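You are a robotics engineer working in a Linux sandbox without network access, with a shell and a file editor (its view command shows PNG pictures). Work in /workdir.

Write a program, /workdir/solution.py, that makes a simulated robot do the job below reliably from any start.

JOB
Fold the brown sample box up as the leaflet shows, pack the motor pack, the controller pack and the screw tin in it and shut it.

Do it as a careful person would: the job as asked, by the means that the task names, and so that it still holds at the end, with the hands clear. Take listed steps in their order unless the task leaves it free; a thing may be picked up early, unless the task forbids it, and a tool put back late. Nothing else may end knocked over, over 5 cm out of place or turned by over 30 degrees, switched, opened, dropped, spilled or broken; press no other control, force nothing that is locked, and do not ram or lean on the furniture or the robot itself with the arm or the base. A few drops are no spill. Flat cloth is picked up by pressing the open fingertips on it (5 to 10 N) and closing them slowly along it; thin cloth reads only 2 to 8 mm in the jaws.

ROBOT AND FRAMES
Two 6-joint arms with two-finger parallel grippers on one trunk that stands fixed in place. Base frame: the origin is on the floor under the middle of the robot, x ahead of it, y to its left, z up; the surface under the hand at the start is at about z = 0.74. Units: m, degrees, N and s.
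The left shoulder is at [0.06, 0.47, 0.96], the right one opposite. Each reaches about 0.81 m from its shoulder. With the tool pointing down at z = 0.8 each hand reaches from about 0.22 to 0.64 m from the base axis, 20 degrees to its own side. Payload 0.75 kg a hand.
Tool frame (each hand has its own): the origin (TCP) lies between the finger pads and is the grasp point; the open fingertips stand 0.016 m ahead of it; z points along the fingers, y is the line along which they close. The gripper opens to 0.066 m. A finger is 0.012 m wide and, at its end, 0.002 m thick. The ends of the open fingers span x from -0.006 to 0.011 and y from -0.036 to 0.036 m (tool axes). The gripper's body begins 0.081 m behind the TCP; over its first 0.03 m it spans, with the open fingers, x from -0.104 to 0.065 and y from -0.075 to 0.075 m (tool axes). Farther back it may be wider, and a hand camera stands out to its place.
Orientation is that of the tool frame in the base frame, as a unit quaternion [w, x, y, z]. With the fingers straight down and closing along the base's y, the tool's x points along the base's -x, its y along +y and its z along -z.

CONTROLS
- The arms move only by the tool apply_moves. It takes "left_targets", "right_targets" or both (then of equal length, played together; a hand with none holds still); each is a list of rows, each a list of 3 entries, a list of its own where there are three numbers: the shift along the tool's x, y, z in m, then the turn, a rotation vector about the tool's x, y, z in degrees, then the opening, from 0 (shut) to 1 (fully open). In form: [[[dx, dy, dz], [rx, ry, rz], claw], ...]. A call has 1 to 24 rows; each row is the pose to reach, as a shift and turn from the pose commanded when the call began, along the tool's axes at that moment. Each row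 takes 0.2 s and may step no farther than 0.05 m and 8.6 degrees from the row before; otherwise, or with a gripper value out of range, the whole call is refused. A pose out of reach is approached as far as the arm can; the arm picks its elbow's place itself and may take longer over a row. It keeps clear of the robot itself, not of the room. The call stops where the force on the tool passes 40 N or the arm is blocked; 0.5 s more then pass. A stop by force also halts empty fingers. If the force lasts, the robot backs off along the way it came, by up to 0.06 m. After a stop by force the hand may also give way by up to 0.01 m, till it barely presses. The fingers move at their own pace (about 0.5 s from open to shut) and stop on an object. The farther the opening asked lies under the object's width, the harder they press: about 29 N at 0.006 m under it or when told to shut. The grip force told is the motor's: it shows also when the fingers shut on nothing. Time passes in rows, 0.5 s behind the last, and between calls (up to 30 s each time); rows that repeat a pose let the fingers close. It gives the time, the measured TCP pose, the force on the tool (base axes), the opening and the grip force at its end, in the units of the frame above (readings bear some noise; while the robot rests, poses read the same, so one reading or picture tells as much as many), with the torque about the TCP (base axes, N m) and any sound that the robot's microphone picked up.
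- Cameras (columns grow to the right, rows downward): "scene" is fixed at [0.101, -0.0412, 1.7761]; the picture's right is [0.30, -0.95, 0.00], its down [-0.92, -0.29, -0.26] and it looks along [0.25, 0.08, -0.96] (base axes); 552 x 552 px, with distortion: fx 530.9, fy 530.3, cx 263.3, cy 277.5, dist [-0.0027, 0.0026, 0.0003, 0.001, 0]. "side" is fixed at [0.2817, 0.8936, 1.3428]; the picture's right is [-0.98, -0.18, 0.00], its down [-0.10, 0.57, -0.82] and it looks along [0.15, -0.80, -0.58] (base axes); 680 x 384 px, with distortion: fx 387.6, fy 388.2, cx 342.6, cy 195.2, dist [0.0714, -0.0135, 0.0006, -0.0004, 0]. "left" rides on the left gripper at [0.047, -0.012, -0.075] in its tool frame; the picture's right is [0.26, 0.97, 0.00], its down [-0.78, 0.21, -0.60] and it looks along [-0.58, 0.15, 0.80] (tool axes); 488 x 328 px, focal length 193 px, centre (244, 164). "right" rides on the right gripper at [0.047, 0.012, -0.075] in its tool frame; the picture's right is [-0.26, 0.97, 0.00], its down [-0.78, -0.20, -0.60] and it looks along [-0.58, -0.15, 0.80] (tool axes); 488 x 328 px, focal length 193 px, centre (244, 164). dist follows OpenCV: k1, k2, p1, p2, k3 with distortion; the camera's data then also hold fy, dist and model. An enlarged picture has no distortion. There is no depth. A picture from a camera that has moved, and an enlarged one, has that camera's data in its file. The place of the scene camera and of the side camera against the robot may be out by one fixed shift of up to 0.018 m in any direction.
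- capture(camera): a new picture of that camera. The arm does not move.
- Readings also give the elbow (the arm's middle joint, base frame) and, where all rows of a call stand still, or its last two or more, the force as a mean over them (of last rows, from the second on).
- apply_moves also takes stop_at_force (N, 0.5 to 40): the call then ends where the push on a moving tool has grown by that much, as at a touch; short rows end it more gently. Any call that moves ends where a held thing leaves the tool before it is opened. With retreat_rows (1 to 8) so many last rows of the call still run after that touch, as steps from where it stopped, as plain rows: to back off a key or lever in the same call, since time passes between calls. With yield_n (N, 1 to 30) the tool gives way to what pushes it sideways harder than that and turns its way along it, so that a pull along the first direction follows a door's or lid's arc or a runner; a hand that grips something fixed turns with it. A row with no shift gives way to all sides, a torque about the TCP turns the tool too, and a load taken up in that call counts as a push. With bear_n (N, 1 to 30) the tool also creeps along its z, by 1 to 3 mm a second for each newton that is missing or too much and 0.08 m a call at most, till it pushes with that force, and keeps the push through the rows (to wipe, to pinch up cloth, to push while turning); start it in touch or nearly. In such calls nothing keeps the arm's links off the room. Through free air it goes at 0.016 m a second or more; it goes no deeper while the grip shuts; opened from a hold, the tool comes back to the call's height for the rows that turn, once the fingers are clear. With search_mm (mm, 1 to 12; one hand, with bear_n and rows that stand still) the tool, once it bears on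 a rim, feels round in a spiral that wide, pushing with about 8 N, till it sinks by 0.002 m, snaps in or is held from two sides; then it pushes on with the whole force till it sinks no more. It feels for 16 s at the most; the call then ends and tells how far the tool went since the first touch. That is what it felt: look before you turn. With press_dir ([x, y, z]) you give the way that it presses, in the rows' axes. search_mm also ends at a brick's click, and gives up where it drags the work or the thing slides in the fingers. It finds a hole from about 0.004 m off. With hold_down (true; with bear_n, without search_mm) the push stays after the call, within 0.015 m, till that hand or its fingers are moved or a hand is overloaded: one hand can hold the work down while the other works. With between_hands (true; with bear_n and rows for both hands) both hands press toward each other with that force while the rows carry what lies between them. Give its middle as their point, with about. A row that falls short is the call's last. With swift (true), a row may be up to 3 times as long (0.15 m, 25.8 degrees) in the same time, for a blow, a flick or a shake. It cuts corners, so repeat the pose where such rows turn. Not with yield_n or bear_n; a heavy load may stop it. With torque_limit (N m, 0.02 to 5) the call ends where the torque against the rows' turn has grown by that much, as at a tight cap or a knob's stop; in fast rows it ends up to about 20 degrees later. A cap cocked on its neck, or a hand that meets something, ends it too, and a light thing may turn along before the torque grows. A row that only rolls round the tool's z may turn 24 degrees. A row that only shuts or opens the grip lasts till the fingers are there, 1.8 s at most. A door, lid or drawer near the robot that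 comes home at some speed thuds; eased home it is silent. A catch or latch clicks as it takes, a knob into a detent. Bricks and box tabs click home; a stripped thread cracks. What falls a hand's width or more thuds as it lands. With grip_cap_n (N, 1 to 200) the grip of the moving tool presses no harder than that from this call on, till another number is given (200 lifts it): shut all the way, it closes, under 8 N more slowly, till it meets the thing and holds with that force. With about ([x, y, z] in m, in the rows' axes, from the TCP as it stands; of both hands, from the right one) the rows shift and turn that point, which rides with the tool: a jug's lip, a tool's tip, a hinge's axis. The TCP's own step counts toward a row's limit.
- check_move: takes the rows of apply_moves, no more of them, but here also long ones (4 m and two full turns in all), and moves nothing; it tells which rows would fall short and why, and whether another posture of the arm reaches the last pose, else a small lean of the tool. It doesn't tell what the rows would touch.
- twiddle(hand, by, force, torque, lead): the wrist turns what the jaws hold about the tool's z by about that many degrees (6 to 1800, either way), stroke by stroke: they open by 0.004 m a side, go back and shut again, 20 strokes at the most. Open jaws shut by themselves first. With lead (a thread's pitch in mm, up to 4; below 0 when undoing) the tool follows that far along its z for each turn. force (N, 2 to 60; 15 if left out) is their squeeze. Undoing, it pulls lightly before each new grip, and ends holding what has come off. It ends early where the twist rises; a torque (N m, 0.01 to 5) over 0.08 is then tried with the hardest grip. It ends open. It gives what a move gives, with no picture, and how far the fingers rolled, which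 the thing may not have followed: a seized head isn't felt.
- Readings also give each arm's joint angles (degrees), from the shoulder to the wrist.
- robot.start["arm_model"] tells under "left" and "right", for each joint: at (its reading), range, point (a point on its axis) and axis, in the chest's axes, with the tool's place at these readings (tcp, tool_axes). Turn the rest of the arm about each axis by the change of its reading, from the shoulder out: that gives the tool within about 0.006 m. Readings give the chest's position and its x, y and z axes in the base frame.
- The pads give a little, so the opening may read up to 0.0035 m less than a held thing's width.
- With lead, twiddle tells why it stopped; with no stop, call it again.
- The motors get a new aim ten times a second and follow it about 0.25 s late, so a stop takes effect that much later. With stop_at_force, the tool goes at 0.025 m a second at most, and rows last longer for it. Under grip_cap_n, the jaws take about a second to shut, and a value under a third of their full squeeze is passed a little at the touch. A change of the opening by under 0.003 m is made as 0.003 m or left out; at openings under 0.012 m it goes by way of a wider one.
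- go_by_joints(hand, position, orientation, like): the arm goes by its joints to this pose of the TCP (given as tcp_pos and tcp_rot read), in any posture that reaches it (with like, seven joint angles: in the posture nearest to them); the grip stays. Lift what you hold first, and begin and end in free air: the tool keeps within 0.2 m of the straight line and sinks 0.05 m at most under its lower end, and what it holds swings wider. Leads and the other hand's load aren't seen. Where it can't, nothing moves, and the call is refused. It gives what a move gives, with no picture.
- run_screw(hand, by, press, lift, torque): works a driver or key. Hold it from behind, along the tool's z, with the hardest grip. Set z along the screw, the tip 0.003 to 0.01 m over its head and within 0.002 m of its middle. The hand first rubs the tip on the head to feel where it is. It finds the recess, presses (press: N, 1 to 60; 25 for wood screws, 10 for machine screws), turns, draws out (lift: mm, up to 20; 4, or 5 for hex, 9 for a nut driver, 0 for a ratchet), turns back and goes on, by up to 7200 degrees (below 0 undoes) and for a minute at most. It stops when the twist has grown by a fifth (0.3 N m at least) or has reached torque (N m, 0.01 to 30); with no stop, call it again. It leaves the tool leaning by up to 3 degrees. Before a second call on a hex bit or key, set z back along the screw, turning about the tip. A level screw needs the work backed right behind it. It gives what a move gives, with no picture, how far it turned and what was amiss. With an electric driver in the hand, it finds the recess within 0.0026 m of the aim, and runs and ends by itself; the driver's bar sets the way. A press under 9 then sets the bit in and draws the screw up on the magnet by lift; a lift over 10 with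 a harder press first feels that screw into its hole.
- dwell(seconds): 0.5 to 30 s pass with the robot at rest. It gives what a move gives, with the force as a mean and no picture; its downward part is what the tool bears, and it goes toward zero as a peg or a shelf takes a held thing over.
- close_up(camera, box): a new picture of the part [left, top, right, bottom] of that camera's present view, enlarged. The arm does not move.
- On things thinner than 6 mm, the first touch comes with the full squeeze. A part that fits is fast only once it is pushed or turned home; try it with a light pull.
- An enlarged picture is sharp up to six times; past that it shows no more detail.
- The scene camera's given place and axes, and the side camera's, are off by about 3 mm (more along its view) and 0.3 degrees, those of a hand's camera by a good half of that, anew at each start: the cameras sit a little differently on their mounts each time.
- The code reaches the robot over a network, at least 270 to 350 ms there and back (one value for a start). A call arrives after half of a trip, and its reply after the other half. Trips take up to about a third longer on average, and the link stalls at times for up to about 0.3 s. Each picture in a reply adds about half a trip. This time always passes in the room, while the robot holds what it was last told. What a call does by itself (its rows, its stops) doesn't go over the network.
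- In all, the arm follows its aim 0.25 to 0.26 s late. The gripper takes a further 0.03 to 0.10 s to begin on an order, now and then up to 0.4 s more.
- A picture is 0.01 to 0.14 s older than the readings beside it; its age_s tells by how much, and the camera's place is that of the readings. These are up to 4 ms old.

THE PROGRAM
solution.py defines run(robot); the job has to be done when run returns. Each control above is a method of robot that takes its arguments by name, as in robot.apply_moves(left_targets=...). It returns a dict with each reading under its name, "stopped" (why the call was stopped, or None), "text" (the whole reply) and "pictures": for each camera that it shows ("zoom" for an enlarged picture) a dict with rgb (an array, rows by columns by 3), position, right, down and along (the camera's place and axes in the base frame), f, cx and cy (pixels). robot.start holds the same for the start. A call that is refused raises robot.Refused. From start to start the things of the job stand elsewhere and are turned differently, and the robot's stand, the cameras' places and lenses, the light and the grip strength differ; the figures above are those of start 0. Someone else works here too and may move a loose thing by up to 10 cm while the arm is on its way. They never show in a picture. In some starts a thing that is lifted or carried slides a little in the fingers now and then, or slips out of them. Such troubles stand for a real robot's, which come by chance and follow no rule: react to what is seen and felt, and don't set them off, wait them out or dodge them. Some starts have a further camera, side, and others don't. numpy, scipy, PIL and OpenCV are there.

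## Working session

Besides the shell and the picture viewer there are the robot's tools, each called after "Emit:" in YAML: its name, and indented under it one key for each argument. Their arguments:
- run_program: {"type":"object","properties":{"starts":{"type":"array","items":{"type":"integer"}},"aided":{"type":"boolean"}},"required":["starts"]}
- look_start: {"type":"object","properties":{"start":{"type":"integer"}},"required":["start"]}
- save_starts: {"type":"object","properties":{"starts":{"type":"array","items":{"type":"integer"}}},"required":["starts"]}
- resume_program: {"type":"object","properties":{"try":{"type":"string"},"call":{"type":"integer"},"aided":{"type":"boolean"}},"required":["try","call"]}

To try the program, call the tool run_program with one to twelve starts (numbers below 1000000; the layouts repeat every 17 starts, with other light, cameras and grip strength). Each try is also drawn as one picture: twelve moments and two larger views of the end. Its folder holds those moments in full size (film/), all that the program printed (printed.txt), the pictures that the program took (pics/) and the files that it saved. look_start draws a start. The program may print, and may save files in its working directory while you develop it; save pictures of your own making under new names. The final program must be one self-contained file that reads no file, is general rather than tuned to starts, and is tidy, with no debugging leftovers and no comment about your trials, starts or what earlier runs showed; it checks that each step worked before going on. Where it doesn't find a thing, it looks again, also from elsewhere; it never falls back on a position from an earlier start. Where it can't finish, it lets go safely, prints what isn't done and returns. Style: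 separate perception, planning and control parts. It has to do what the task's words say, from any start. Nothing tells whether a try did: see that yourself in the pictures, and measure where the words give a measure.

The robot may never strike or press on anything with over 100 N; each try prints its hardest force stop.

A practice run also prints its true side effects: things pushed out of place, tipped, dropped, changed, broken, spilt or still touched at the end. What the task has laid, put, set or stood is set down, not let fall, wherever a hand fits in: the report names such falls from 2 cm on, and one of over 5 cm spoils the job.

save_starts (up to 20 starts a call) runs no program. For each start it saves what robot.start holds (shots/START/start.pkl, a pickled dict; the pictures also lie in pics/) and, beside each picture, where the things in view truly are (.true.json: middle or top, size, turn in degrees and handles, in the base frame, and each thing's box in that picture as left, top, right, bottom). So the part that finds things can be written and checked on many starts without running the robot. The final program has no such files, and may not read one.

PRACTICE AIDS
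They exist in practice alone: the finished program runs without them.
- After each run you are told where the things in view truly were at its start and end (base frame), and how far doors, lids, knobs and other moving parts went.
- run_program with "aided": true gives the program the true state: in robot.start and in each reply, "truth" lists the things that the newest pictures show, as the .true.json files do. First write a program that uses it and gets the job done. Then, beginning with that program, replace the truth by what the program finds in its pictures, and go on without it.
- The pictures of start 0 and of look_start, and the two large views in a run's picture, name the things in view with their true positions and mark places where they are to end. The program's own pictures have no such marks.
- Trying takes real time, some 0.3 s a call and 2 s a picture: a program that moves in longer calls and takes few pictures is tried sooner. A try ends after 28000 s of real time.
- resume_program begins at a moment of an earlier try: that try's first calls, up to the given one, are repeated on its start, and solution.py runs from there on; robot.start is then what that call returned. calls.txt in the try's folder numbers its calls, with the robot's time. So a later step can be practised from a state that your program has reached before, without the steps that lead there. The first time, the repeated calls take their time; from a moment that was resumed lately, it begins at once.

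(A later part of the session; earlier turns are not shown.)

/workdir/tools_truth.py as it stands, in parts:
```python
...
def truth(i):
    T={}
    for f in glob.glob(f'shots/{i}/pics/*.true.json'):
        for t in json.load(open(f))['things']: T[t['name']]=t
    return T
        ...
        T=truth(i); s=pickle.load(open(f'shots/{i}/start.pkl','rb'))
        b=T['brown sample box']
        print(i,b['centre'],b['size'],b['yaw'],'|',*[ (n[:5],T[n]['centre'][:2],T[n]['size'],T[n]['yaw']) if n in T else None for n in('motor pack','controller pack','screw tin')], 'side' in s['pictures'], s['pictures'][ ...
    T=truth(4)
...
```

View /workdir/v/leaf.png

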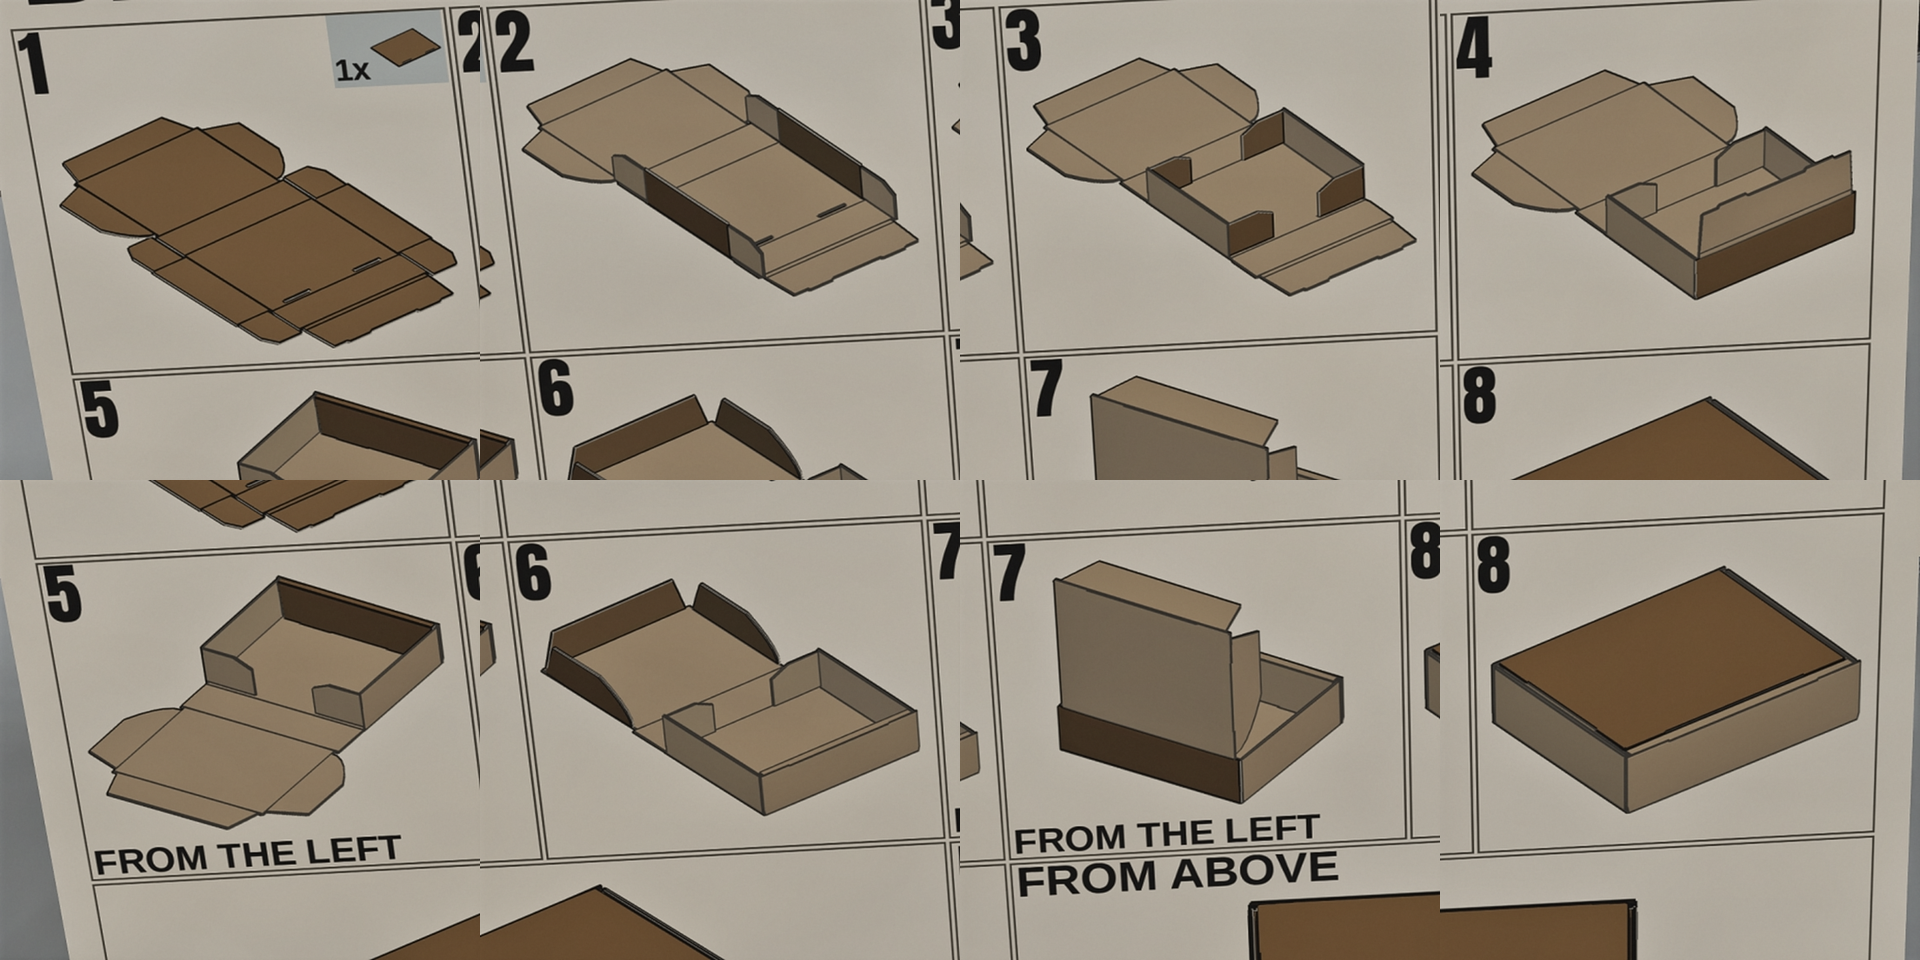

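```bash
cd /workdir; pip list 2>/dev/null | head -40; which gcc g++ cc; mkdir -p dev; cat > dev/lib.py <<'E'
import numpy as np, pickle, os, json
from scipy.spatial.transform import Rotation as Rot, Slerp
def qR(q): return Rot.from_quat([q[1],q[2],q[3],q[0]]).as_matrix()
def rv(v): return Rot.from_rotvec(np.radians(v)).as_matrix()
def vr(R): return np.degrees(Rot.from_matrix(R).as_rotvec())
def Rz(a): return rv([0,0,a])
def Ry(a): return rv([0,a,0])
def Rx(a): return rv([a,0,0])
DOWN=np.diag([-1.,1.,-1.])
def A(*a): return np.array(a,float)
np.set_printoptions(precision=4,suppress=True,linewidth=200)
class Bot:
    def __init__(s,robot,resume=None):
        s.r=robot; s.last=robot.start; s.n=0; s.mem={}; s.log=[]
        s.truth={}
        if resume:
            st=pickle.load(open(f'/workdir/runs/{resume[0]}/state.pkl','rb'))
            s.hist={k:v for k,v in st.items() if k<=resume[1]}
            d=pickle.loads(st[resume[1]]); s.cmd=d['cmd']; s.grip=d['grip']; s.mem=d['mem']; s.truth=d['truth']; s.n=resume[1]
        else:
            s.hist={}
            s.cmd={h:s.meas(h) for h in('left','right')}
            s.grip={'left':1.,'right':1.}
        s.take(robot.start)
    def take(s,r):
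        for t in r.get('truth') or []:
            t=dict(t); t['n']=s.n; s.truth[t['name'].replace('brown sample box','').strip() or 'box']=t
    def call(s,name,**k):
        r=getattr(s.r,name)(**k); s.n+=1
        if 'left_tcp_pos' in r: s.last=r
        s.take(r); return r
    def save(s):
        s.hist[s.n]=pickle.dumps(dict(cmd=s.cmd,grip=s.grip,mem=s.mem,truth=s.truth))
        pickle.dump(s.hist,open('state.pkl','wb'))
    def meas(s,h): return np.array(s.last[h+'_tcp_pos'],float),qR(s.last[h+'_tcp_rot'])
    def force(s,h): return np.array(s.last[h+'_wrist_force'],float)
    def rows(s,h,wps,step,ang):
        p,R=s.cmd[h]; g=s.grip[h]; out=[]
        for w in wps:
            q=np.array(w[0],float) if w[0] is not None else p; S=w[1] if w[1] is not None else R
            g2=w[2] if len(w)>2 and w[2] is not None else g
            d=vr(R.T@S)
            n=max(1,int(np.ceil(max(np.linalg.norm(q-p)/step,np.linalg.norm(d)/ang)-1e-9)))
            for i in range(1,n+1): out.append((p+(q-p)*i/n,R@rv(d*i/n),g+(g2-g)*i/n))
            p,R,g=q,S,g2
        return out
    def move(s,step=0.03,ang=7,hold=0,**kw):
        P={h:s.rows(h,kw.pop(h),step,ang) for h in('left','right') if h in kw}
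        N=max(len(v) for v in P.values())+hold
        for h in P: P[h]+=[P[h][-1]]*(N-len(P[h]))
        for i in range(0,N,24):
            a={}
            for h in P:
                p0,R0=s.cmd[h]
                a[h+'_targets']=[[list(map(float,R0.T@(p-p0))),list(map(float,vr(R0.T@R))),float(np.clip(g,0,1))] for p,R,g in P[h][i:i+24]]
            pre={h:(s.cmd[h][0]-s.meas(h)[0]) for h in P}
            r=s.call('apply_moves',**a,**kw)
            for h in P:
                p,R,g=P[h][i:i+24][-1]; s.cmd[h]=(p,R); s.grip[h]=g
            if r['stopped']:
                print('STOP',s.n,r['stopped'])
                for h in P: s.cmd[h]=(s.meas(h)[0]+pre[h],s.meas(h)[1])
                s.save(); return r
            s.save()
        return r
    def settle(s,h,p,R=None,it=2,tol=0.001):
        for _ in range(it):
            m,M=s.meas(h); e=p-m
            dR=np.eye(3) if R is None else R@M.T
            if np.linalg.norm(e)<tol and np.linalg.norm(vr(dR))<0.7: break
            s.move(**{h:[(s.cmd[h][0]+e,dR@s.cmd[h][1])]})
    def cap(s,cam):
        r=s.call('capture',camera=cam); s.save(); return r['pictures'][cam]
    def zoom(s,cam,box):
        r=s.call('close_up',camera=cam,box=[float(b) for b in box]); s.save(); return r['pictures']['zoom']
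    def zoom_at(s,cam,p,half):
        c=s.mem.setdefault('cam_'+cam,None) or {k:v for k,v in s.r.start['pictures'][cam].items()}
        s.mem['cam_'+cam]=c
        d=np.array(p)-c['position']; z=d@c['along']; u=c['cx']+c['f']*(d@c['right'])/z; v=c['cy']+c['f']*(d@c['down'])/z
        H,W=c['rgb'].shape[:2]; w=c['f']*half/z*(W/H)**.5; hh=w*H/W
        u=np.clip(u,w,W-w); v=np.clip(v,hh,H-hh)
        return s.zoom(cam,[u-w,v-hh,u+w,v+hh])
    def show(s,h,tag=''):
        p,R=s.meas(h); c,C=s.cmd[h]
        print(f'[{s.n}] {tag} {h} meas',p,'err mm',np.round((p-c)*1000,1),'deg',np.round(vr(R@C.T),1),'F',s.force(h),'op',s.last[h+'_opening'],s.last[h+'_grasp_force'])
    def angles(s,tag=''):
        b=s.truth['box']
        print(f'[{s.n}] {tag}',b['centre'],b['yaw'],b['tilt'],{''.join(w[0] for w in k.split()).upper() if k!='lid' else 'lid':t['now'] for k,t in s.truth.items() if 'now' in t and t['n']>=s.n-1 and abs(t['now'])>0.5})
E
cat > solution.py <<'E'
import sys; sys.path.insert(0,'/workdir/dev')
from lib import *
def run(robot):
    b=Bot(robot)
    b.show('left'); b.show('right')
    b.move(left=[(A(.3,.5,1.1),DOWN)],right=[(A(.35,-.3,1.0),DOWN)])
    b.show('left'); b.show('right')
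    b.zoom_at('scene',A(.34,.2,.74),.3)
    b.zoom_at('scene',A(.34,.06,.74),.16)
    b.zoom_at('scene',A(.33,.35,.74),.16)
    b.move(left=[(A(.35,.35,.9),DOWN)])
    b.show('left')
    b.zoom_at('side',A(.35,.35,.95),.13)
    # horizontal gripper under the scene camera
    R=Rx(-80)@DOWN
    for R in (Rx(-80)@DOWN,Rx(-80)@DOWN@Rz(90),Rx(-80)@DOWN@Rz(-90)):
        b.move(left=[(A(.35,.05,1.0),R,1)]); b.show('left'); print(b.last['left_joint angles'])
        b.zoom_at('scene',A(.35,.13,1.0),.13)
        b.zoom_at('side',A(.35,.13,1.0),.13)
        b.move(left=[(None,None,0)],hold=3); b.show('left')
        b.zoom_at('scene',A(.35,.13,1.0),.13)
    b.cap('left')
    print(b.last['text'])
E
```

```text
which: no gcc in (/usr/local/sbin:/usr/local/bin:/usr/sbin:/usr/bin:/sbin:/bin)
which: no g++ in (/usr/local/sbin:/usr/local/bin:/usr/sbin:/usr/bin:/sbin:/bin)
which: no cc in (/usr/local/sbin:/usr/local/bin:/usr/sbin:/usr/bin:/sbin:/bin)
```

Emit:
run_program:
  starts: [9]
  aided: true

```text
start 9: the program ran to its end; ended at 35 s after 23 calls; force stops 0; side effects: none; picture: runs/003_start9/film.png
truly, at the start (base frame, m): brown sample box middle [0.343, 0.16, 0.741], turned 4.0 degrees; motor pack middle [0.355, -0.247, 0.751], turned -122.0 degrees; brown sample box inside top [0.343, 0.162, 0.743], turned 4.0 degrees; controller pack middle [0.528, -0.241, 0.75], turned -77.0 degrees; screw tin middle [0.385, -0.089, 0.75], turned -9.0 degrees; brown sample box left front ear middle [0.235, 0.049, 0.741], turned to -0.0 degrees (shut 90.0, open 0.0); brown sample box left side middle [0.227, 0.151, 0.741], turned to 0.0 degrees (shut 90.0, open 0.0); brown sample box front wall middle [0.35, 0.059, 0.741], turned to -0.0 degrees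 (shut 90.0, open 0.0); brown sample box wall top middle [0.352, 0.031, 0.741], turned to -0.0 degrees (shut 90.0, open 0.0); brown sample box inner wall middle [0.354, 0.004, 0.741], turned to -0.0 degrees (shut 90.0, open 0.0); brown sample box left back ear middle [0.22, 0.252, 0.741], turned to 0.0 degrees (shut 90.0, open 0.0); brown sample box back wall middle [0.335, 0.261, 0.741], turned to -0.0 degrees (shut 90.0, open 0.0); brown sample box right front ear middle [0.466, 0.066, 0.741], turned to -0.0 degrees (shut 90.0, open 0.0); brown sample box right side middle [0.459, 0.168, 0.741], turned to 0.0 degrees (shut 90.0, open 0.0); brown sample box right back ear middle [0.451, 0.269, 0.741], turned to 0.0 degrees (shut 90.0, open 0.0); brown sample box left lid wing middle [0.222, 0.352, 0.741], turned to 0.0 degrees (shut 90.0, open 0.0)
truly, at the end (base frame, m): brown sample box middle [0.343, 0.16, 0.741], turned 4.0 degrees; motor pack middle [0.355, -0.247, 0.751], turned -122.0 degrees; brown sample box inside top [0.343, 0.162, 0.743], turned 4.0 degrees; controller pack middle [0.528, -0.241, 0.75], turned -77.0 degrees; screw tin middle [0.385, -0.089, 0.75], turned -9.0 degrees; brown sample box front wall middle [0.35, 0.059, 0.741], turned to -0.0 degrees (shut 90.0, open 0.0); brown sample box wall top middle [0.352, 0.031, 0.741], turned to -0.0 degrees (shut 90.0, open 0.0); brown sample box inner wall middle [0.354, 0.004, 0.741], turned to -0.0 degrees (shut 90.0, open 0.0); brown sample box right front ear middle [0.466, 0.066, 0.741], turned to -0.0 degrees (shut 90.0, open 0.0); brown sample box left front ear middle [0.235, 0.049, 0.741], turned to -0.0 degrees (shut 90.0, open 0.0); brown sample box right side middle [0.459, 0.168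, 0.741], turned to 0.0 degrees (shut 90.0, open 0.0); brown sample box left side middle [0.227, 0.151, 0.741], turned to 0.0 degrees (shut 90.0, open 0.0); brown sample box back wall middle [0.335, 0.261, 0.741], turned to -0.0 degrees (shut 90.0, open 0.0); brown sample box right back ear middle [0.451, 0.269, 0.741], turned to 0.0 degrees (shut 90.0, open 0.0); brown sample box left back ear middle [0.22, 0.252, 0.741], turned to 0.0 degrees (shut 90.0, open 0.0); leaflet middle [0.701, 0.069, 0.873], turned -94.0 degrees
truly, parts that move: brown sample box left front ear turns from 90 (shut) to 0 (open) degrees: -0 at the start, -0 to -0 on the way, -0 at the end; brown sample box left side turns from 90 (shut) to 0 (open) degrees: 0 at the start, 0 to 0 on the way, 0 at the end; brown sample box front wall turns from 90 (shut) to 0 (open) degrees: -0 at the start, -0 to -0 on the way, -0 at the end; brown sample box wall top turns from 90 (shut) to 0 (open) degrees: -0 at the start, -0 to -0 on the way, -0 at the end; brown sample box inner wall turns from 90 (shut) to 0 (open) degrees: -0 at the start, -0 to -0 on the way, -0 at the end; brown sample box left back ear turns from 90 (shut) to 0 (open) degrees: 0 at the start, 0 to 0 on the way, 0 at the end; brown sample box back wall turns from 90 (shut) to 0 (open) degrees: -0 at the start, -0 to -0 on the way, -0 at the end; brown sample box right front ear turns from 90 (shut) to 0 (open) degrees: -0 at the start, -0 to -0 on the way, -0 at the end
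[0]  left meas [0.2763 0.0859 1.0585] err mm [0. 0. 0.] deg [0. 0. 0.] F [ 0.  -1.1 -0.9] op 0.066 0.0
[0]  right meas [ 0.3117 -0.1669  1.0592] err mm [0. 0. 0.] deg [0. 0. 0.] F [ 0.7 -0.6 -0.3] op 0.066 0.1
[1]  left meas [0.2964 0.5008 1.0942] err mm [-3.6  0.8 -5.8] deg [-1.   0.6  0.2] F [-1.7 -0.5 -3. ] op 0.066 0.0
[1]  right meas [ 0.3499 -0.2979  0.9985] err mm [-0.1  2.1 -1.5] deg [ 0.2  0.2 -0.3] F [3.8 1.7 1.8] op 0.066 0.0
[5]  left meas [0.3502 0.3494 0.9034] err mm [ 0.2 -0.6  3.4] deg [-0.9 -0.1  0. ] F [ 0.4 -0.4  1.6] op 0.066 0.0
[7]  left meas [0.3512 0.0521 1.001 ] err mm [1.2 2.1 1. ] deg [-0.1  0.2  0.4] F [-2.1  2.   0.7] op 0.066 0.0
[37.4, 15.7, 0.0, 115.4, 109.0, 55.5, -43.5]
[10]  left meas [0.3508 0.0518 1.0015] err mm [0.8 1.8 1.5] deg [-0.2  0.2  0.3] F [-1.4  1.6  1.7] op 0.0 23.7
[12]  left meas [0.3509 0.0512 1.0007] err mm [0.9 1.2 0.7] deg [-0.2  0.4  0.3] F [0.5 0.2 1.6] op 0.066 0.1
[37.4, 15.9, 0.0, 115.3, 108.9, 55.5, -133.3]
[15]  left meas [0.351  0.0508 1.0017] err mm [1.  0.8 1.7] deg [-0.4  0.1  0.3] F [1.7 0.8 0.7] op 0.0 25.7
[18]  left meas [0.3507 0.0509 1.0006] err mm [0.7 0.9 0.6] deg [-0.1 -0.2  0.2] F [-1.9  1.3  0.8] op 0.066 0.1
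[37.5, 15.9, 0.0, 115.2, 108.9, 55.5, 46.0]
[21]  left meas [0.3505 0.0508 1.0006] err mm [0.5 0.8 0.6] deg [-0.1 -0.   0.2] F [1.1 0.6 0.7] op 0.0 24.4
clock: 33.4
left_tcp_pos: [0.3505, 0.0508, 1.0006]
left_tcp_rot: [0.454, 0.542, -0.54, 0.456]
left_wrist_force: [1.1, 0.6, 0.7]
left_mean force: [0.19, -0.14, 0.23]
left_wrist_torque: [0.05, -0.05, 0.0]
left_opening: 0.0
left_grasp_force: 24.4
left_joint angles: [37.5, 15.9, 0.0, 115.2, 108.9, 55.6, 46.2]
left_elbow: [0.1711, 0.3849, 1.232]
right_tcp_pos: [0.3489, -0.2991, 0.9986]
right_tcp_rot: [-0.002, 0.003, 1.0, 0.003]
right_wrist_force: [1.4, 0.5, -0.6]
right_mean force: [1.26, 0.95, -0.05]
right_wrist_torque: [-0.01, 0.02, -0.04]
right_opening: 0.066
right_grasp_force: 0.0
right_joint angles: [30.4, -3.2, 0.0, 105.6, 0.4, 77.7, 30.6]
right_elbow: [0.0972, -0.448, 1.263]
left joints allow a turn about the tool's z of: [220.0, -130.0]
chest position: [-0.0001, -0.0001, 0.9602]
chest axes: [[1.0, 0.0, 0.0], [0.0, 1.0, 0.0], [0.0, 0.0, 1.0]]
```

```bash
cd /workdir; cat > dev/mont.py <<'E'
import sys,glob
from PIL import Image, ImageDraw
def mont(fs,out,cols=4,w=480):
    ims=[Image.open(f).convert('RGB') for f in fs]
    ims=[im.resize((w,int(im.height*w/im.width)),Image.LANCZOS) for im in ims]
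    rows=[ims[i:i+cols] for i in range(0,len(ims),cols)]
    H=sum(max(i.height for i in r) for r in rows)
    W=Image.new('RGB',(w*min(cols,len(ims)),H)); y=0;k=0
    for r in rows:
        for j,im in enumerate(r):
            W.paste(im,(j*w,y)); ImageDraw.Draw(W).text((j*w+3,y+3),fs[k].split('/')[-1][:-4],fill=(255,0,0)); k+=1
        y+=max(i.height for i in r)
    W.save(out)
if __name__=='__main__':
    run=sys.argv[1]
    d=sorted(glob.glob('/workdir/runs/*'))[-1] if run=='-' else glob.glob(f'/workdir/runs/{run}*')[0]
    sel=sys.argv[2] if len(sys.argv)>2 else ':'
    fs=[f for f in sorted(glob.glob(d+'/pics/*.png')) if not f.split('/')[-1].startswith('000')]
    if ':' in sel: fs=eval('fs[%s]'%sel)
    else: fs=[fs[int(i)] for i in sel.split(',')]
    print(d,len(fs))
    mont(fs,'/workdir/v/m.png',int(sys.argv[3]) if len(sys.argv)>3 else 4,int(sys.argv[4]) if len(sys.argv)>4 else 400)
E
python3 dev/mont.py - 3: 4 480; ls runs/003*/pics/*.png | tr '\n' ' '
```

```text
/workdir/runs/003_start9 11
runs/003_start9/pics/000_left.png runs/003_start9/pics/000_right.png runs/003_start9/pics/000_scene.png runs/003_start9/pics/000_side.png runs/003_start9/pics/002_zoom.png runs/003_start9/pics/003_zoom.png runs/003_start9/pics/004_zoom.png runs/003_start9/pics/007_zoom.png runs/003_start9/pics/010_zoom.png runs/003_start9/pics/011_zoom.png runs/003_start9/pics/013_zoom.png runs/003_start9/pics/016_zoom.png runs/003_start9/pics/017_zoom.png runs/003_start9/pics/019_zoom.png runs/003_start9/pics/023_zoom.png runs/003_start9/pics/024_zoom.png runs/003_start9/pics/026_zoom.png runs/003_start9/pics/027_left.png 
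```

View /workdir/v/m.png

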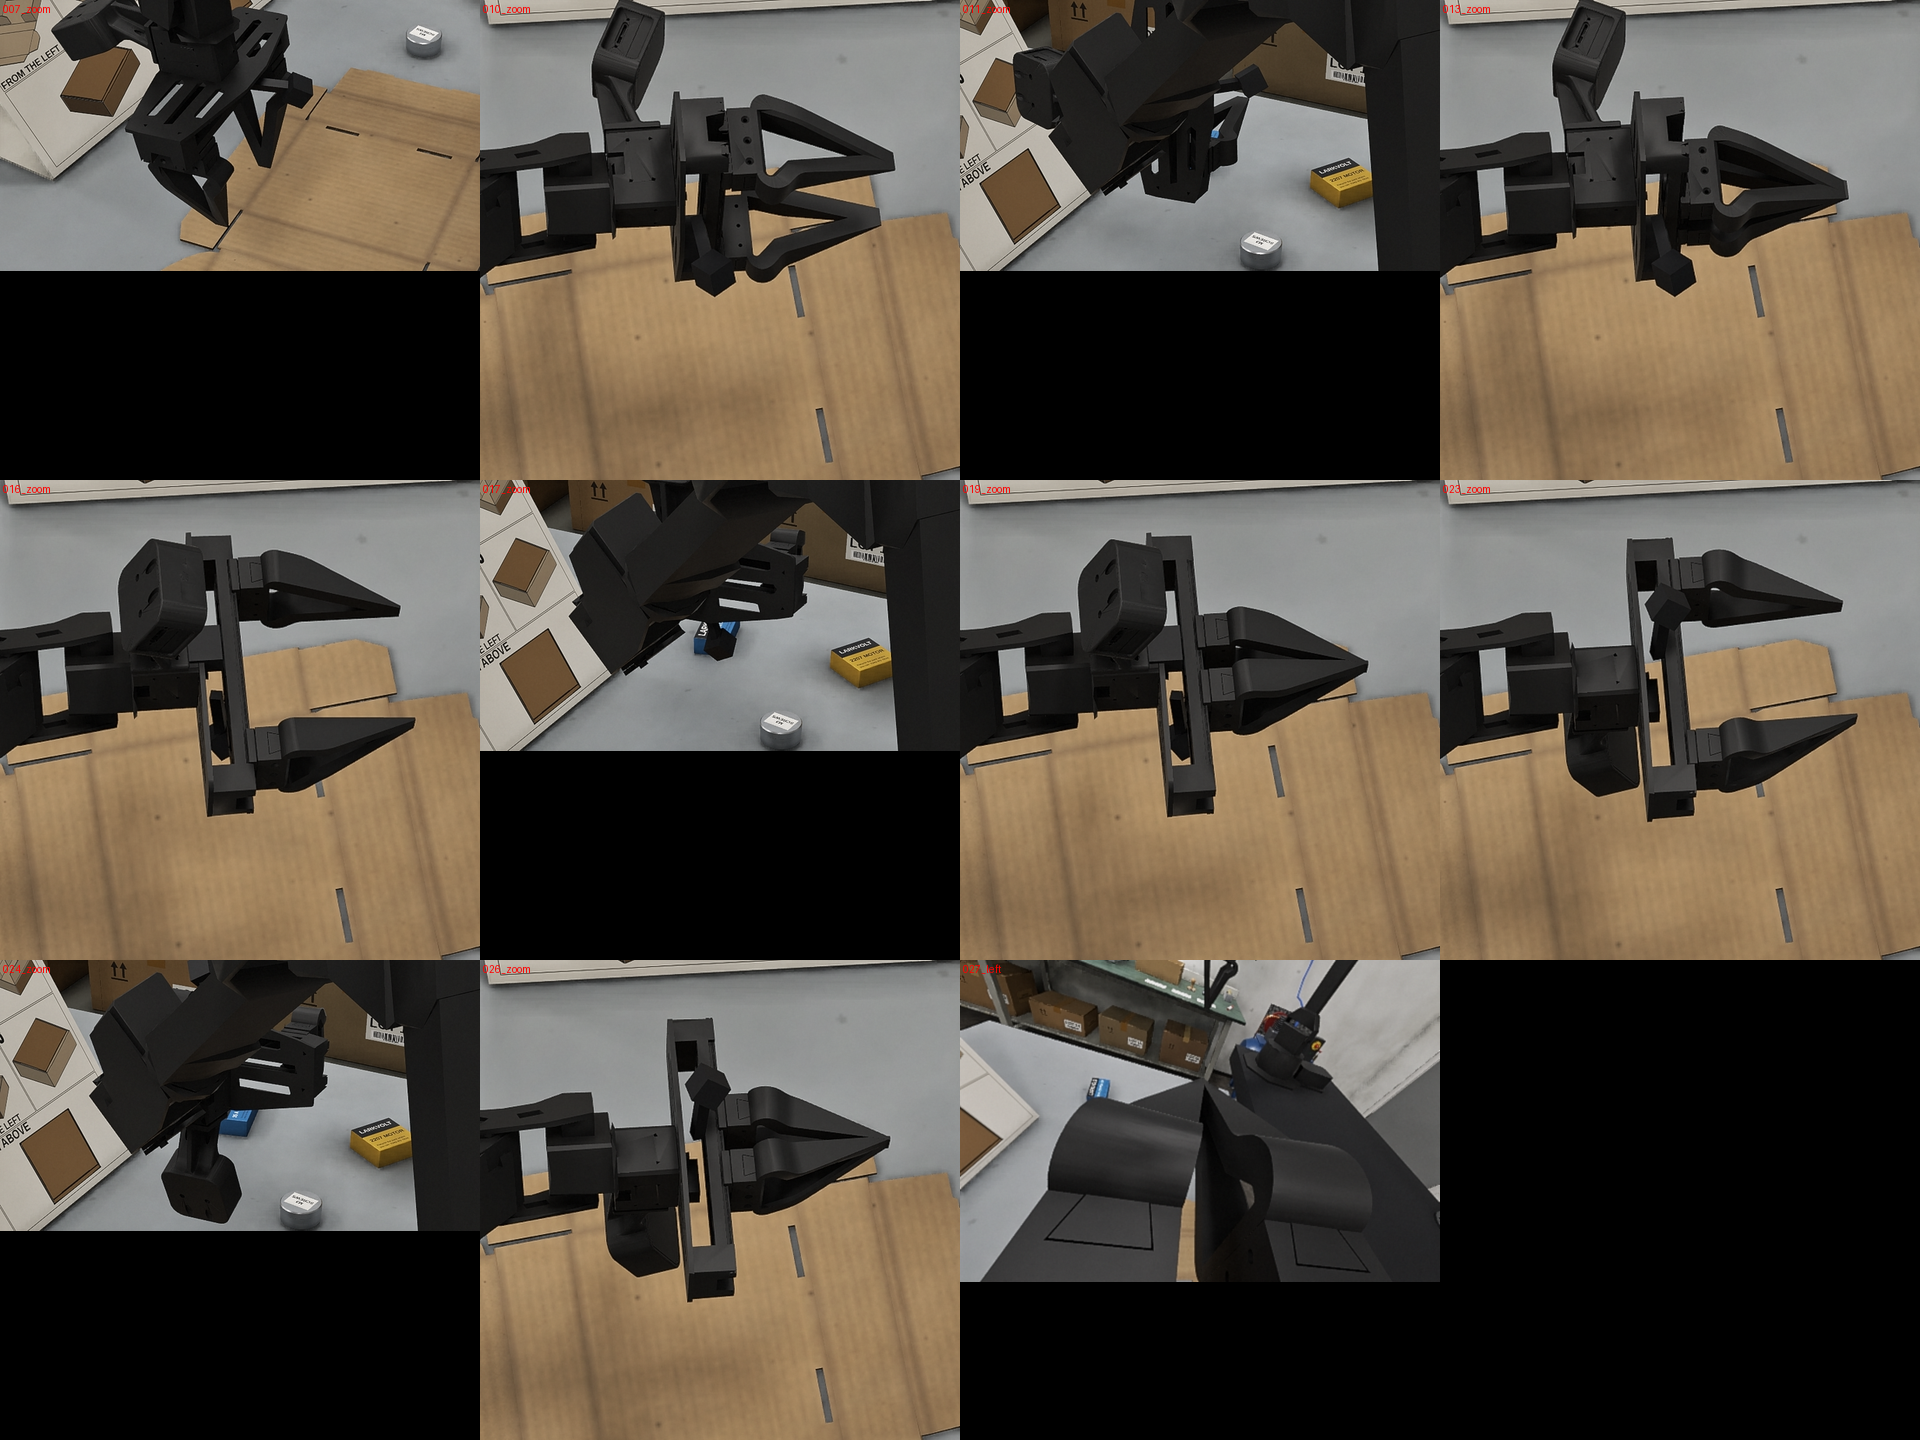

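```bash
cd /workdir; cat > dev/vis.py <<'E'
import numpy as np, cv2, json
from PIL import Image
def load(f):
    c=json.load(open(f[:-4]+'.json')); c={k:(np.array(v) if isinstance(v,list) else v) for k,v in c.items()}
    c['rgb']=np.array(Image.open(f).convert('RGB')); return c
def proj(c,P):
    d=np.asarray(P,float)-c['position']; z=d@c['along']; x=(d@c['right'])/z; y=(d@c['down'])/z
    if 'dist' in c:
        k1,k2,p1,p2,k3=c['dist']; r=x*x+y*y; g=1+r*(k1+r*(k2+r*k3))
        x,y=x*g+2*p1*x*y+p2*(r+2*x*x),y*g+p1*(r+2*y*y)+2*p2*x*y
    return np.stack([c['cx']+c['f']*x,c['cy']+c.get('fy',c['f'])*y],-1)
def rect(c,o,ex,ey,xr,yr,res):
    xs=np.arange(xr[0],xr[1],res); ys=np.arange(yr[1],yr[0],-res)
    P=o+xs[None,:,None]*ex+ys[:,None,None]*ey
    uv=proj(c,P).astype(np.float32)-0.5
    return cv2.remap(c['rgb'],uv[...,0],uv[...,1],cv2.INTER_CUBIC)
E
cat > /tmp/a.py <<'E'
import sys; sys.path.insert(0,'dev')
from vis import *
y=np.radians(4); ex=np.array([np.cos(y),np.sin(y),0]); ey=np.array([-np.sin(y),np.cos(y),0]); o=np.array([.343,.16,.743])
out=[]
for f,yr in (('003',(-.2,.1)),('004',(.05,.35))):
    c=load(f'runs/003_start9/pics/{f}_zoom.png'); res=.00035
    im=rect(c,o,ex,ey,(-.16,.16),yr,res)
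    for x in np.arange(-.16,.161,.02):
        u=int((x+.16)/res); cv2.line(im,(u,0),(u,8),(255,0,0),1); cv2.putText(im,'%d'%round(x*1000),(u-10,20),0,.4,(255,0,0))
    for v in np.arange(-.2,.36,.02):
        u=int((yr[1]-v)/res); cv2.line(im,(0,u),(8,u),(255,0,0),1); cv2.putText(im,'%d'%round(v*1000),(10,u+4),0,.4,(255,0,0))
    out.append(im)
Image.fromarray(np.hstack(out)).save('v/m.png')
E
python3 /tmp/a.py
```

```text
(no output)
```

View /workdir/v/m.png

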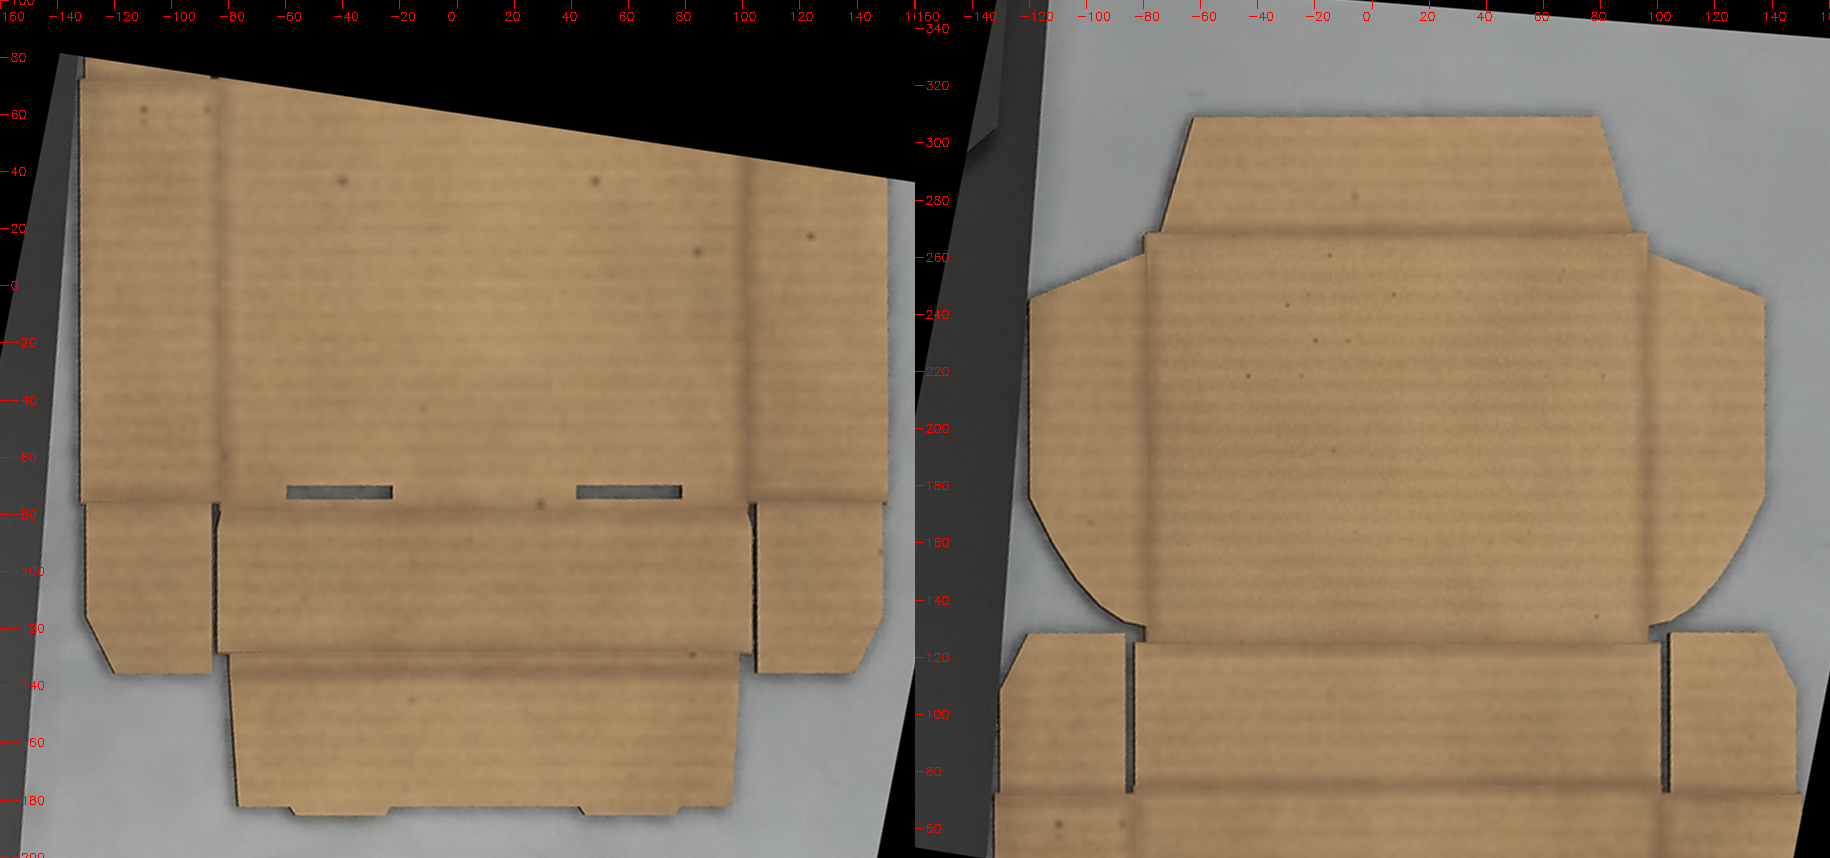

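```bash
cd /workdir; cat >> dev/lib.py <<'E'
def unit(v): v=np.array(v,float); return v/np.linalg.norm(v)
def toolR(z,x=None,y=None):
    z=unit(z)
    if x is not None: x=unit(np.array(x)-z*np.dot(x,z)); y=np.cross(z,x)
    else: y=unit(np.array(y)-z*np.dot(y,z)); x=np.cross(y,z)
    return np.stack([x,y,z],1)
def sd(a): return np.sin(np.radians(a))
def cd(a): return np.cos(np.radians(a))
TIP=A(0.002,0,0.016)
class Fr:
    def __init__(s,c,yaw): s.o=A(c[0],c[1],0.74); s.R=Rz(yaw)
    def w(s,p,R,g=None,off=TIP):
        R=s.R@R; return (s.o+s.R@np.array(p,float)-R@off,R,g)
    def tip(s,b,h,off=TIP):
        p,R=b.meas(h); return s.R.T@(p+R@off-s.o)
    def P(s,p): return s.o+s.R@np.array(p,float)
E
cat > solution.py <<'E'
import sys; sys.path.insert(0,'/workdir/dev')
from lib import *
def run(robot):
    b=Bot(robot)
    t=b.truth['box']; F=Fr(t['centre'],t['yaw'])
    RL=toolR([0,-sd(25),-cd(25)],x=[-1,0,0])
    RR=toolR([0,sd(40),-cd(40)],x=[-1,0,0])
    b.move(left=[F.w([0,.05,.1],RL,0),F.w([0,.05,.025],RL)],right=[F.w([0,-.2,.1],RR,0),F.w([0,-.2,.025],RR)])
    for z in (.018,.012,.006,0,-.005,-.01):
        b.move(left=[F.w([0,.05,z],RL)],right=[F.w([0,-.2,z],RR)],hold=2)
        print(z,'L',F.tip(b,'left'),b.last['left_mean force'],'R',F.tip(b,'right'),b.last['right_mean force'])
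    b.zoom_at('side',F.P([0,-.1,0]),.15)
    for y in (-.19,-.183,-.177,-.171):
        b.move(right=[F.w([0,y,-.005],RR)],hold=2)
        print(y,'L',F.tip(b,'left'),b.last.get('left_mean force'),'R',F.tip(b,'right'),b.last['right_mean force']); b.angles()
    b.zoom_at('side',F.P([0,-.15,0]),.1)
    for z in (0,.005,.01,.02,.03):
        b.move(right=[F.w([0,-.171+z*.3,z],RR)],hold=2)
        print(z,'L',F.tip(b,'left'),'R',F.tip(b,'right'),b.last['right_mean force']); b.angles()
    b.zoom_at('side',F.P([0,-.15,0]),.1); b.angles()
E
```

```text
(no output)
```

Emit:
run_program:
  starts: [9]
  aided: true

```text
start 9: the program ran to its end; ended at 27 s after 19 calls; force stops 0; side effects: sample box is still touched; picture: runs/004_start9/film.png
truly, at the start (base frame, m): brown sample box middle [0.343, 0.16, 0.741], turned 4.0 degrees; motor pack middle [0.355, -0.247, 0.751], turned -122.0 degrees; brown sample box inside top [0.343, 0.162, 0.743], turned 4.0 degrees; controller pack middle [0.528, -0.241, 0.75], turned -77.0 degrees; screw tin middle [0.385, -0.089, 0.75], turned -9.0 degrees; brown sample box left front ear middle [0.235, 0.049, 0.741], turned to -0.0 degrees (shut 90.0, open 0.0); brown sample box left side middle [0.227, 0.151, 0.741], turned to 0.0 degrees (shut 90.0, open 0.0); brown sample box front wall middle [0.35, 0.059, 0.741], turned to -0.0 degrees (shut 90.0, open 0.0); brown sample box wall top middle [0.352, 0.031, 0.741], turned to -0.0 degrees (shut 90.0, open 0.0); brown sample box inner wall middle [0.354, 0.004, 0.741], turned to -0.0 degrees (shut 90.0, open 0.0); brown sample box left back ear middle [0.22, 0.252, 0.741], turned to 0.0 degrees (shut 90.0, open 0.0); brown sample box back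 wall middle [0.335, 0.261, 0.741], turned to -0.0 degrees (shut 90.0, open 0.0); brown sample box right front ear middle [0.466, 0.066, 0.741], turned to -0.0 degrees (shut 90.0, open 0.0); brown sample box right side middle [0.459, 0.168, 0.741], turned to 0.0 degrees (shut 90.0, open 0.0); brown sample box right back ear middle [0.451, 0.269, 0.741], turned to 0.0 degrees (shut 90.0, open 0.0); brown sample box left lid wing middle [0.222, 0.352, 0.741], turned to 0.0 degrees (shut 90.0, open 0.0)
truly, at the end (base frame, m): brown sample box middle [0.345, 0.158, 0.741], turned 4.0 degrees; motor pack middle [0.355, -0.247, 0.751], turned -122.0 degrees; brown sample box inside top [0.345, 0.16, 0.743], turned 4.0 degrees; controller pack middle [0.528, -0.241, 0.75], turned -77.0 degrees; screw tin middle [0.386, -0.084, 0.75], turned -9.0 degrees; brown sample box inner wall middle [0.356, 0.002, 0.742], turned to 0.0 degrees (shut 90.0, open 0.0); brown sample box wall top middle [0.354, 0.03, 0.741], turned to 0.0 degrees (shut 90.0, open 0.0); brown sample box back wall middle [0.337, 0.259, 0.742], turned to 0.0 degrees (shut 90.0, open 0.0); brown sample box front wall middle [0.352, 0.057, 0.741], turned to -0.0 degrees (shut 90.0, open 0.0); brown sample box right side middle [0.46, 0.167, 0.742], turned to 0.0 degrees (shut 90.0, open 0.0); brown sample box right back ear middle [0.453, 0.267, 0.742], turned to 0.0 degrees (shut 90.0, open 0.0); brown sample box left side middle [0.229, 0.15, 0.742], turned to 0.0 degrees (shut 90.0, open 0.0); brown sample box left back ear middle [0.222, 0.251, 0.742], turned to 0.0 degrees (shut 90.0, open 0.0); brown sample box left front ear middle [0.236, 0.048, 0.742], turned to 0.0 degrees (shut 90.0, open 0.0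); brown sample box right front ear middle [0.468, 0.065, 0.742], turned to 0.0 degrees (shut 90.0, open 0.0); brown sample box lid middle [0.33, 0.355, 0.742], turned to -0.0 degrees (shut 90.0, open 0.0)
truly, parts that move: brown sample box left front ear turns from 90 (shut) to 0 (open) degrees: -0 at the start, -0 to -0 on the way, 0 at the end; brown sample box left side turns from 90 (shut) to 0 (open) degrees: 0 at the start, 0 to 0 on the way, 0 at the end; brown sample box front wall turns from 90 (shut) to 0 (open) degrees: -0 at the start, -0 to -0 on the way, -0 at the end; brown sample box wall top turns from 90 (shut) to 0 (open) degrees: -0 at the start, -0 to -0 on the way, 0 at the end; brown sample box inner wall turns from 90 (shut) to 0 (open) degrees: -0 at the start, -0 to -0 on the way, 0 at the end; brown sample box left back ear turns from 90 (shut) to 0 (open) degrees: 0 at the start, 0 to 0 on the way, 0 at the end; brown sample box back wall turns from 90 (shut) to 0 (open) degrees: -0 at the start, -0 to -0 on the way, 0 at the end; brown sample box right front ear turns from 90 (shut) to 0 (open) degrees: -0 at the start, -0 to -0 on the way, 0 at the end
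0.018 L [0.0015 0.044  0.0227] [0.32, -0.54, 1.7] R [ 0.0006 -0.1968  0.0222] [-1.01, -0.46, 1.94]
0.012 L [0.0014 0.044  0.0169] [0.14, -0.64, 1.6] R [-0.0003 -0.1974  0.0151] [-1.0, -0.64, 1.98]
0.006 L [0.0011 0.0446 0.0111] [0.13, -0.08, 1.83] R [-0.0007 -0.1981  0.0089] [-1.36, -1.61, 2.07]
0 L [0.0008 0.0448 0.0054] [0.03, 0.14, 1.73] R [-0.0009 -0.1982  0.0039] [-2.6, -2.71, 3.02]
-0.005 L [0.0005 0.0452 0.0001] [-0.73, 1.06, 4.05] R [ 0.0007 -0.1961  0.0036] [-3.99, -3.1, 8.25]
-0.01 L [ 0.0013  0.0433 -0.0004] [-3.65, 4.67, 14.06] R [ 0.0002 -0.1914  0.0031] [-3.56, -1.04, 10.79]
-0.19 L [ 0.0015  0.0434 -0.0004] [-3.52, 3.4, 12.77] R [ 0.0002 -0.1907  0.0024] [-7.68, -10.1, 11.85]
[9]  [0.344, 0.158, 0.741] 4.0 0 {}
-0.183 L [ 0.0016  0.0434 -0.0005] [-3.63, 3.43, 12.58] R [ 0.003  -0.1876  0.0022] [-10.26, -17.08, 16.78]
[10]  [0.344, 0.158, 0.741] 4.0 0 {}
-0.177 L [ 0.0016  0.0433 -0.0005] [-4.1, 3.53, 13.3] R [ 0.0063 -0.1836  0.002 ] [-7.22, -14.57, 13.9]
[11]  [0.344, 0.158, 0.741] 4.0 0 {}
-0.171 L [ 0.0019  0.0438 -0.0004] [-4.42, 5.57, 14.71] R [ 0.0165 -0.1823  0.0018] [-2.82, -13.46, 10.64]
[12]  [0.344, 0.158, 0.741] 4.0 0 {}
0 L [ 0.002   0.0439 -0.0003] R [ 0.0161 -0.1824  0.0017] [-0.35, -8.33, 8.15]
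[14]  [0.344, 0.159, 0.741] 4.0 0 {}
0.005 L [ 0.002   0.0439 -0.0003] R [ 0.0147 -0.1821  0.0017] [-0.11, -7.93, 4.82]
[15]  [0.344, 0.159, 0.741] 4.0 0 {}
0.01 L [ 0.002   0.0439 -0.0003] R [ 0.0126 -0.1825  0.0017] [0.37, -6.87, 1.54]
[16]  [0.344, 0.159, 0.741] 4.0 0 {}
0.02 L [ 0.0021  0.0438 -0.0003] R [-0.0042 -0.1687  0.0084] [0.05, -1.99, -2.58]
[17]  [0.345, 0.159, 0.741] 4.0 0 {}
0.03 L [ 0.0021  0.0438 -0.0003] R [-0.0018 -0.1673  0.0173] [-0.56, -0.74, -2.59]
[18]  [0.345, 0.158, 0.741] 4.0 0 {}
[19]  [0.345, 0.158, 0.741] 4.0 0 {}
```

```bash
cd /workdir; python3 dev/mont.py - 0,2 2 680
```

```text
/workdir/runs/004_start9 2
```

View /workdir/v/m.png

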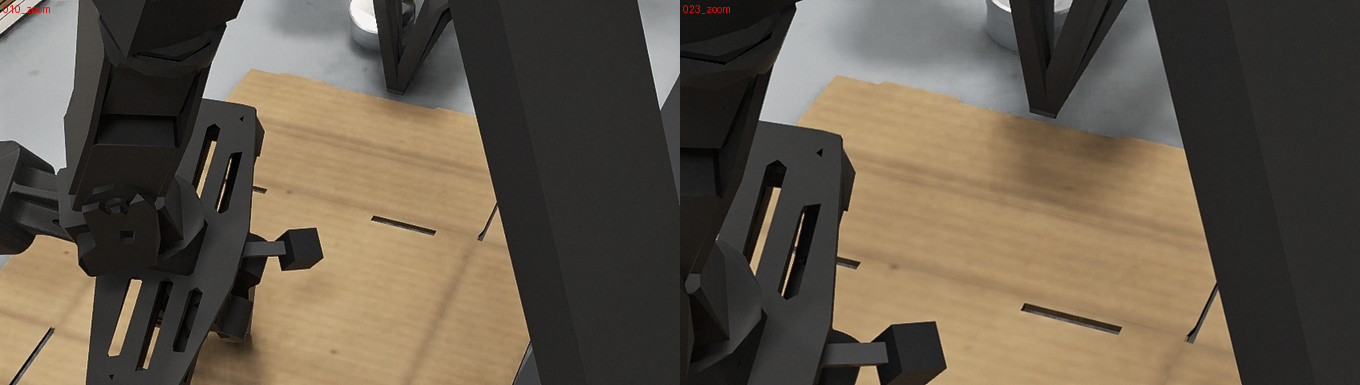

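```bash
cd /workdir; cat > solution.py <<'E'
import sys; sys.path.insert(0,'/workdir/dev')
from lib import *
def run(robot):
    b=Bot(robot)
    t=b.truth['box']; F=Fr(t['centre'],t['yaw'])
    rng=np.random.default_rng(1); data=[]
    park={'left':(A(.3,.5,1.05),DOWN,1),'right':(A(.33,-.35,1.0),DOWN,1)}
    b.move(left=[park['left']],right=[park['right']])
    sc=b.zoom_at('scene',F.P([0,.06,0]),.29)
    for h in('left','right'):
        k=0
        while k<22:
            if h=='left':
                p=A(rng.uniform(-.08,.06),rng.uniform(-.08,.25),rng.uniform(.05,.16)); ty=rng.uniform(-55,15); tx=rng.uniform(-30,30); roll=rng.uniform(-110,110)
            else:
                p=A(rng.uniform(-.08,.06),rng.uniform(-.2,0.05),rng.uniform(.07,.16)); ty=rng.uniform(10,60); tx=rng.uniform(-30,30); roll=rng.uniform(-110,110)
            R=Rx(ty)@Ry(tx)@DOWN@Rz(roll); w=F.w(p,R,1)
            wr=w[0]-.2*w[1][:,2]; sh=A(.06,.47 if h=='left' else -.47,.96)
            if np.linalg.norm(wr-sh)>.585 or wr[0]<.24: continue
            cam=w[0]+w[1]@A(.047,0,-.075); al=w[1]@A(-.58,0,.8)
            if al[2]>-.6: continue
            hit=F.R.T@(cam+al*(.74-cam[2])/al[2]-F.o)
            if abs(hit[0])>.15 or not -.2<hit[1]<.3: continue
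            if (w[0]+w[1]@A(-.11,0,-.12))[2]<.83: continue
            k+=1
            b.move(**{h:[w]},step=.04,ang=8)
            c=b.cap(h); data.append((h,c,{k:v for k,v in b.last.items() if k not in('pictures','truth')},b.cmd[h]))
        b.move(**{h:[park[h]]})
    pickle.dump((t,sc,data,robot.start['arm_model'],b.truth['box']),open('cal.pkl','wb'))
E
```

```text
(no output)
```

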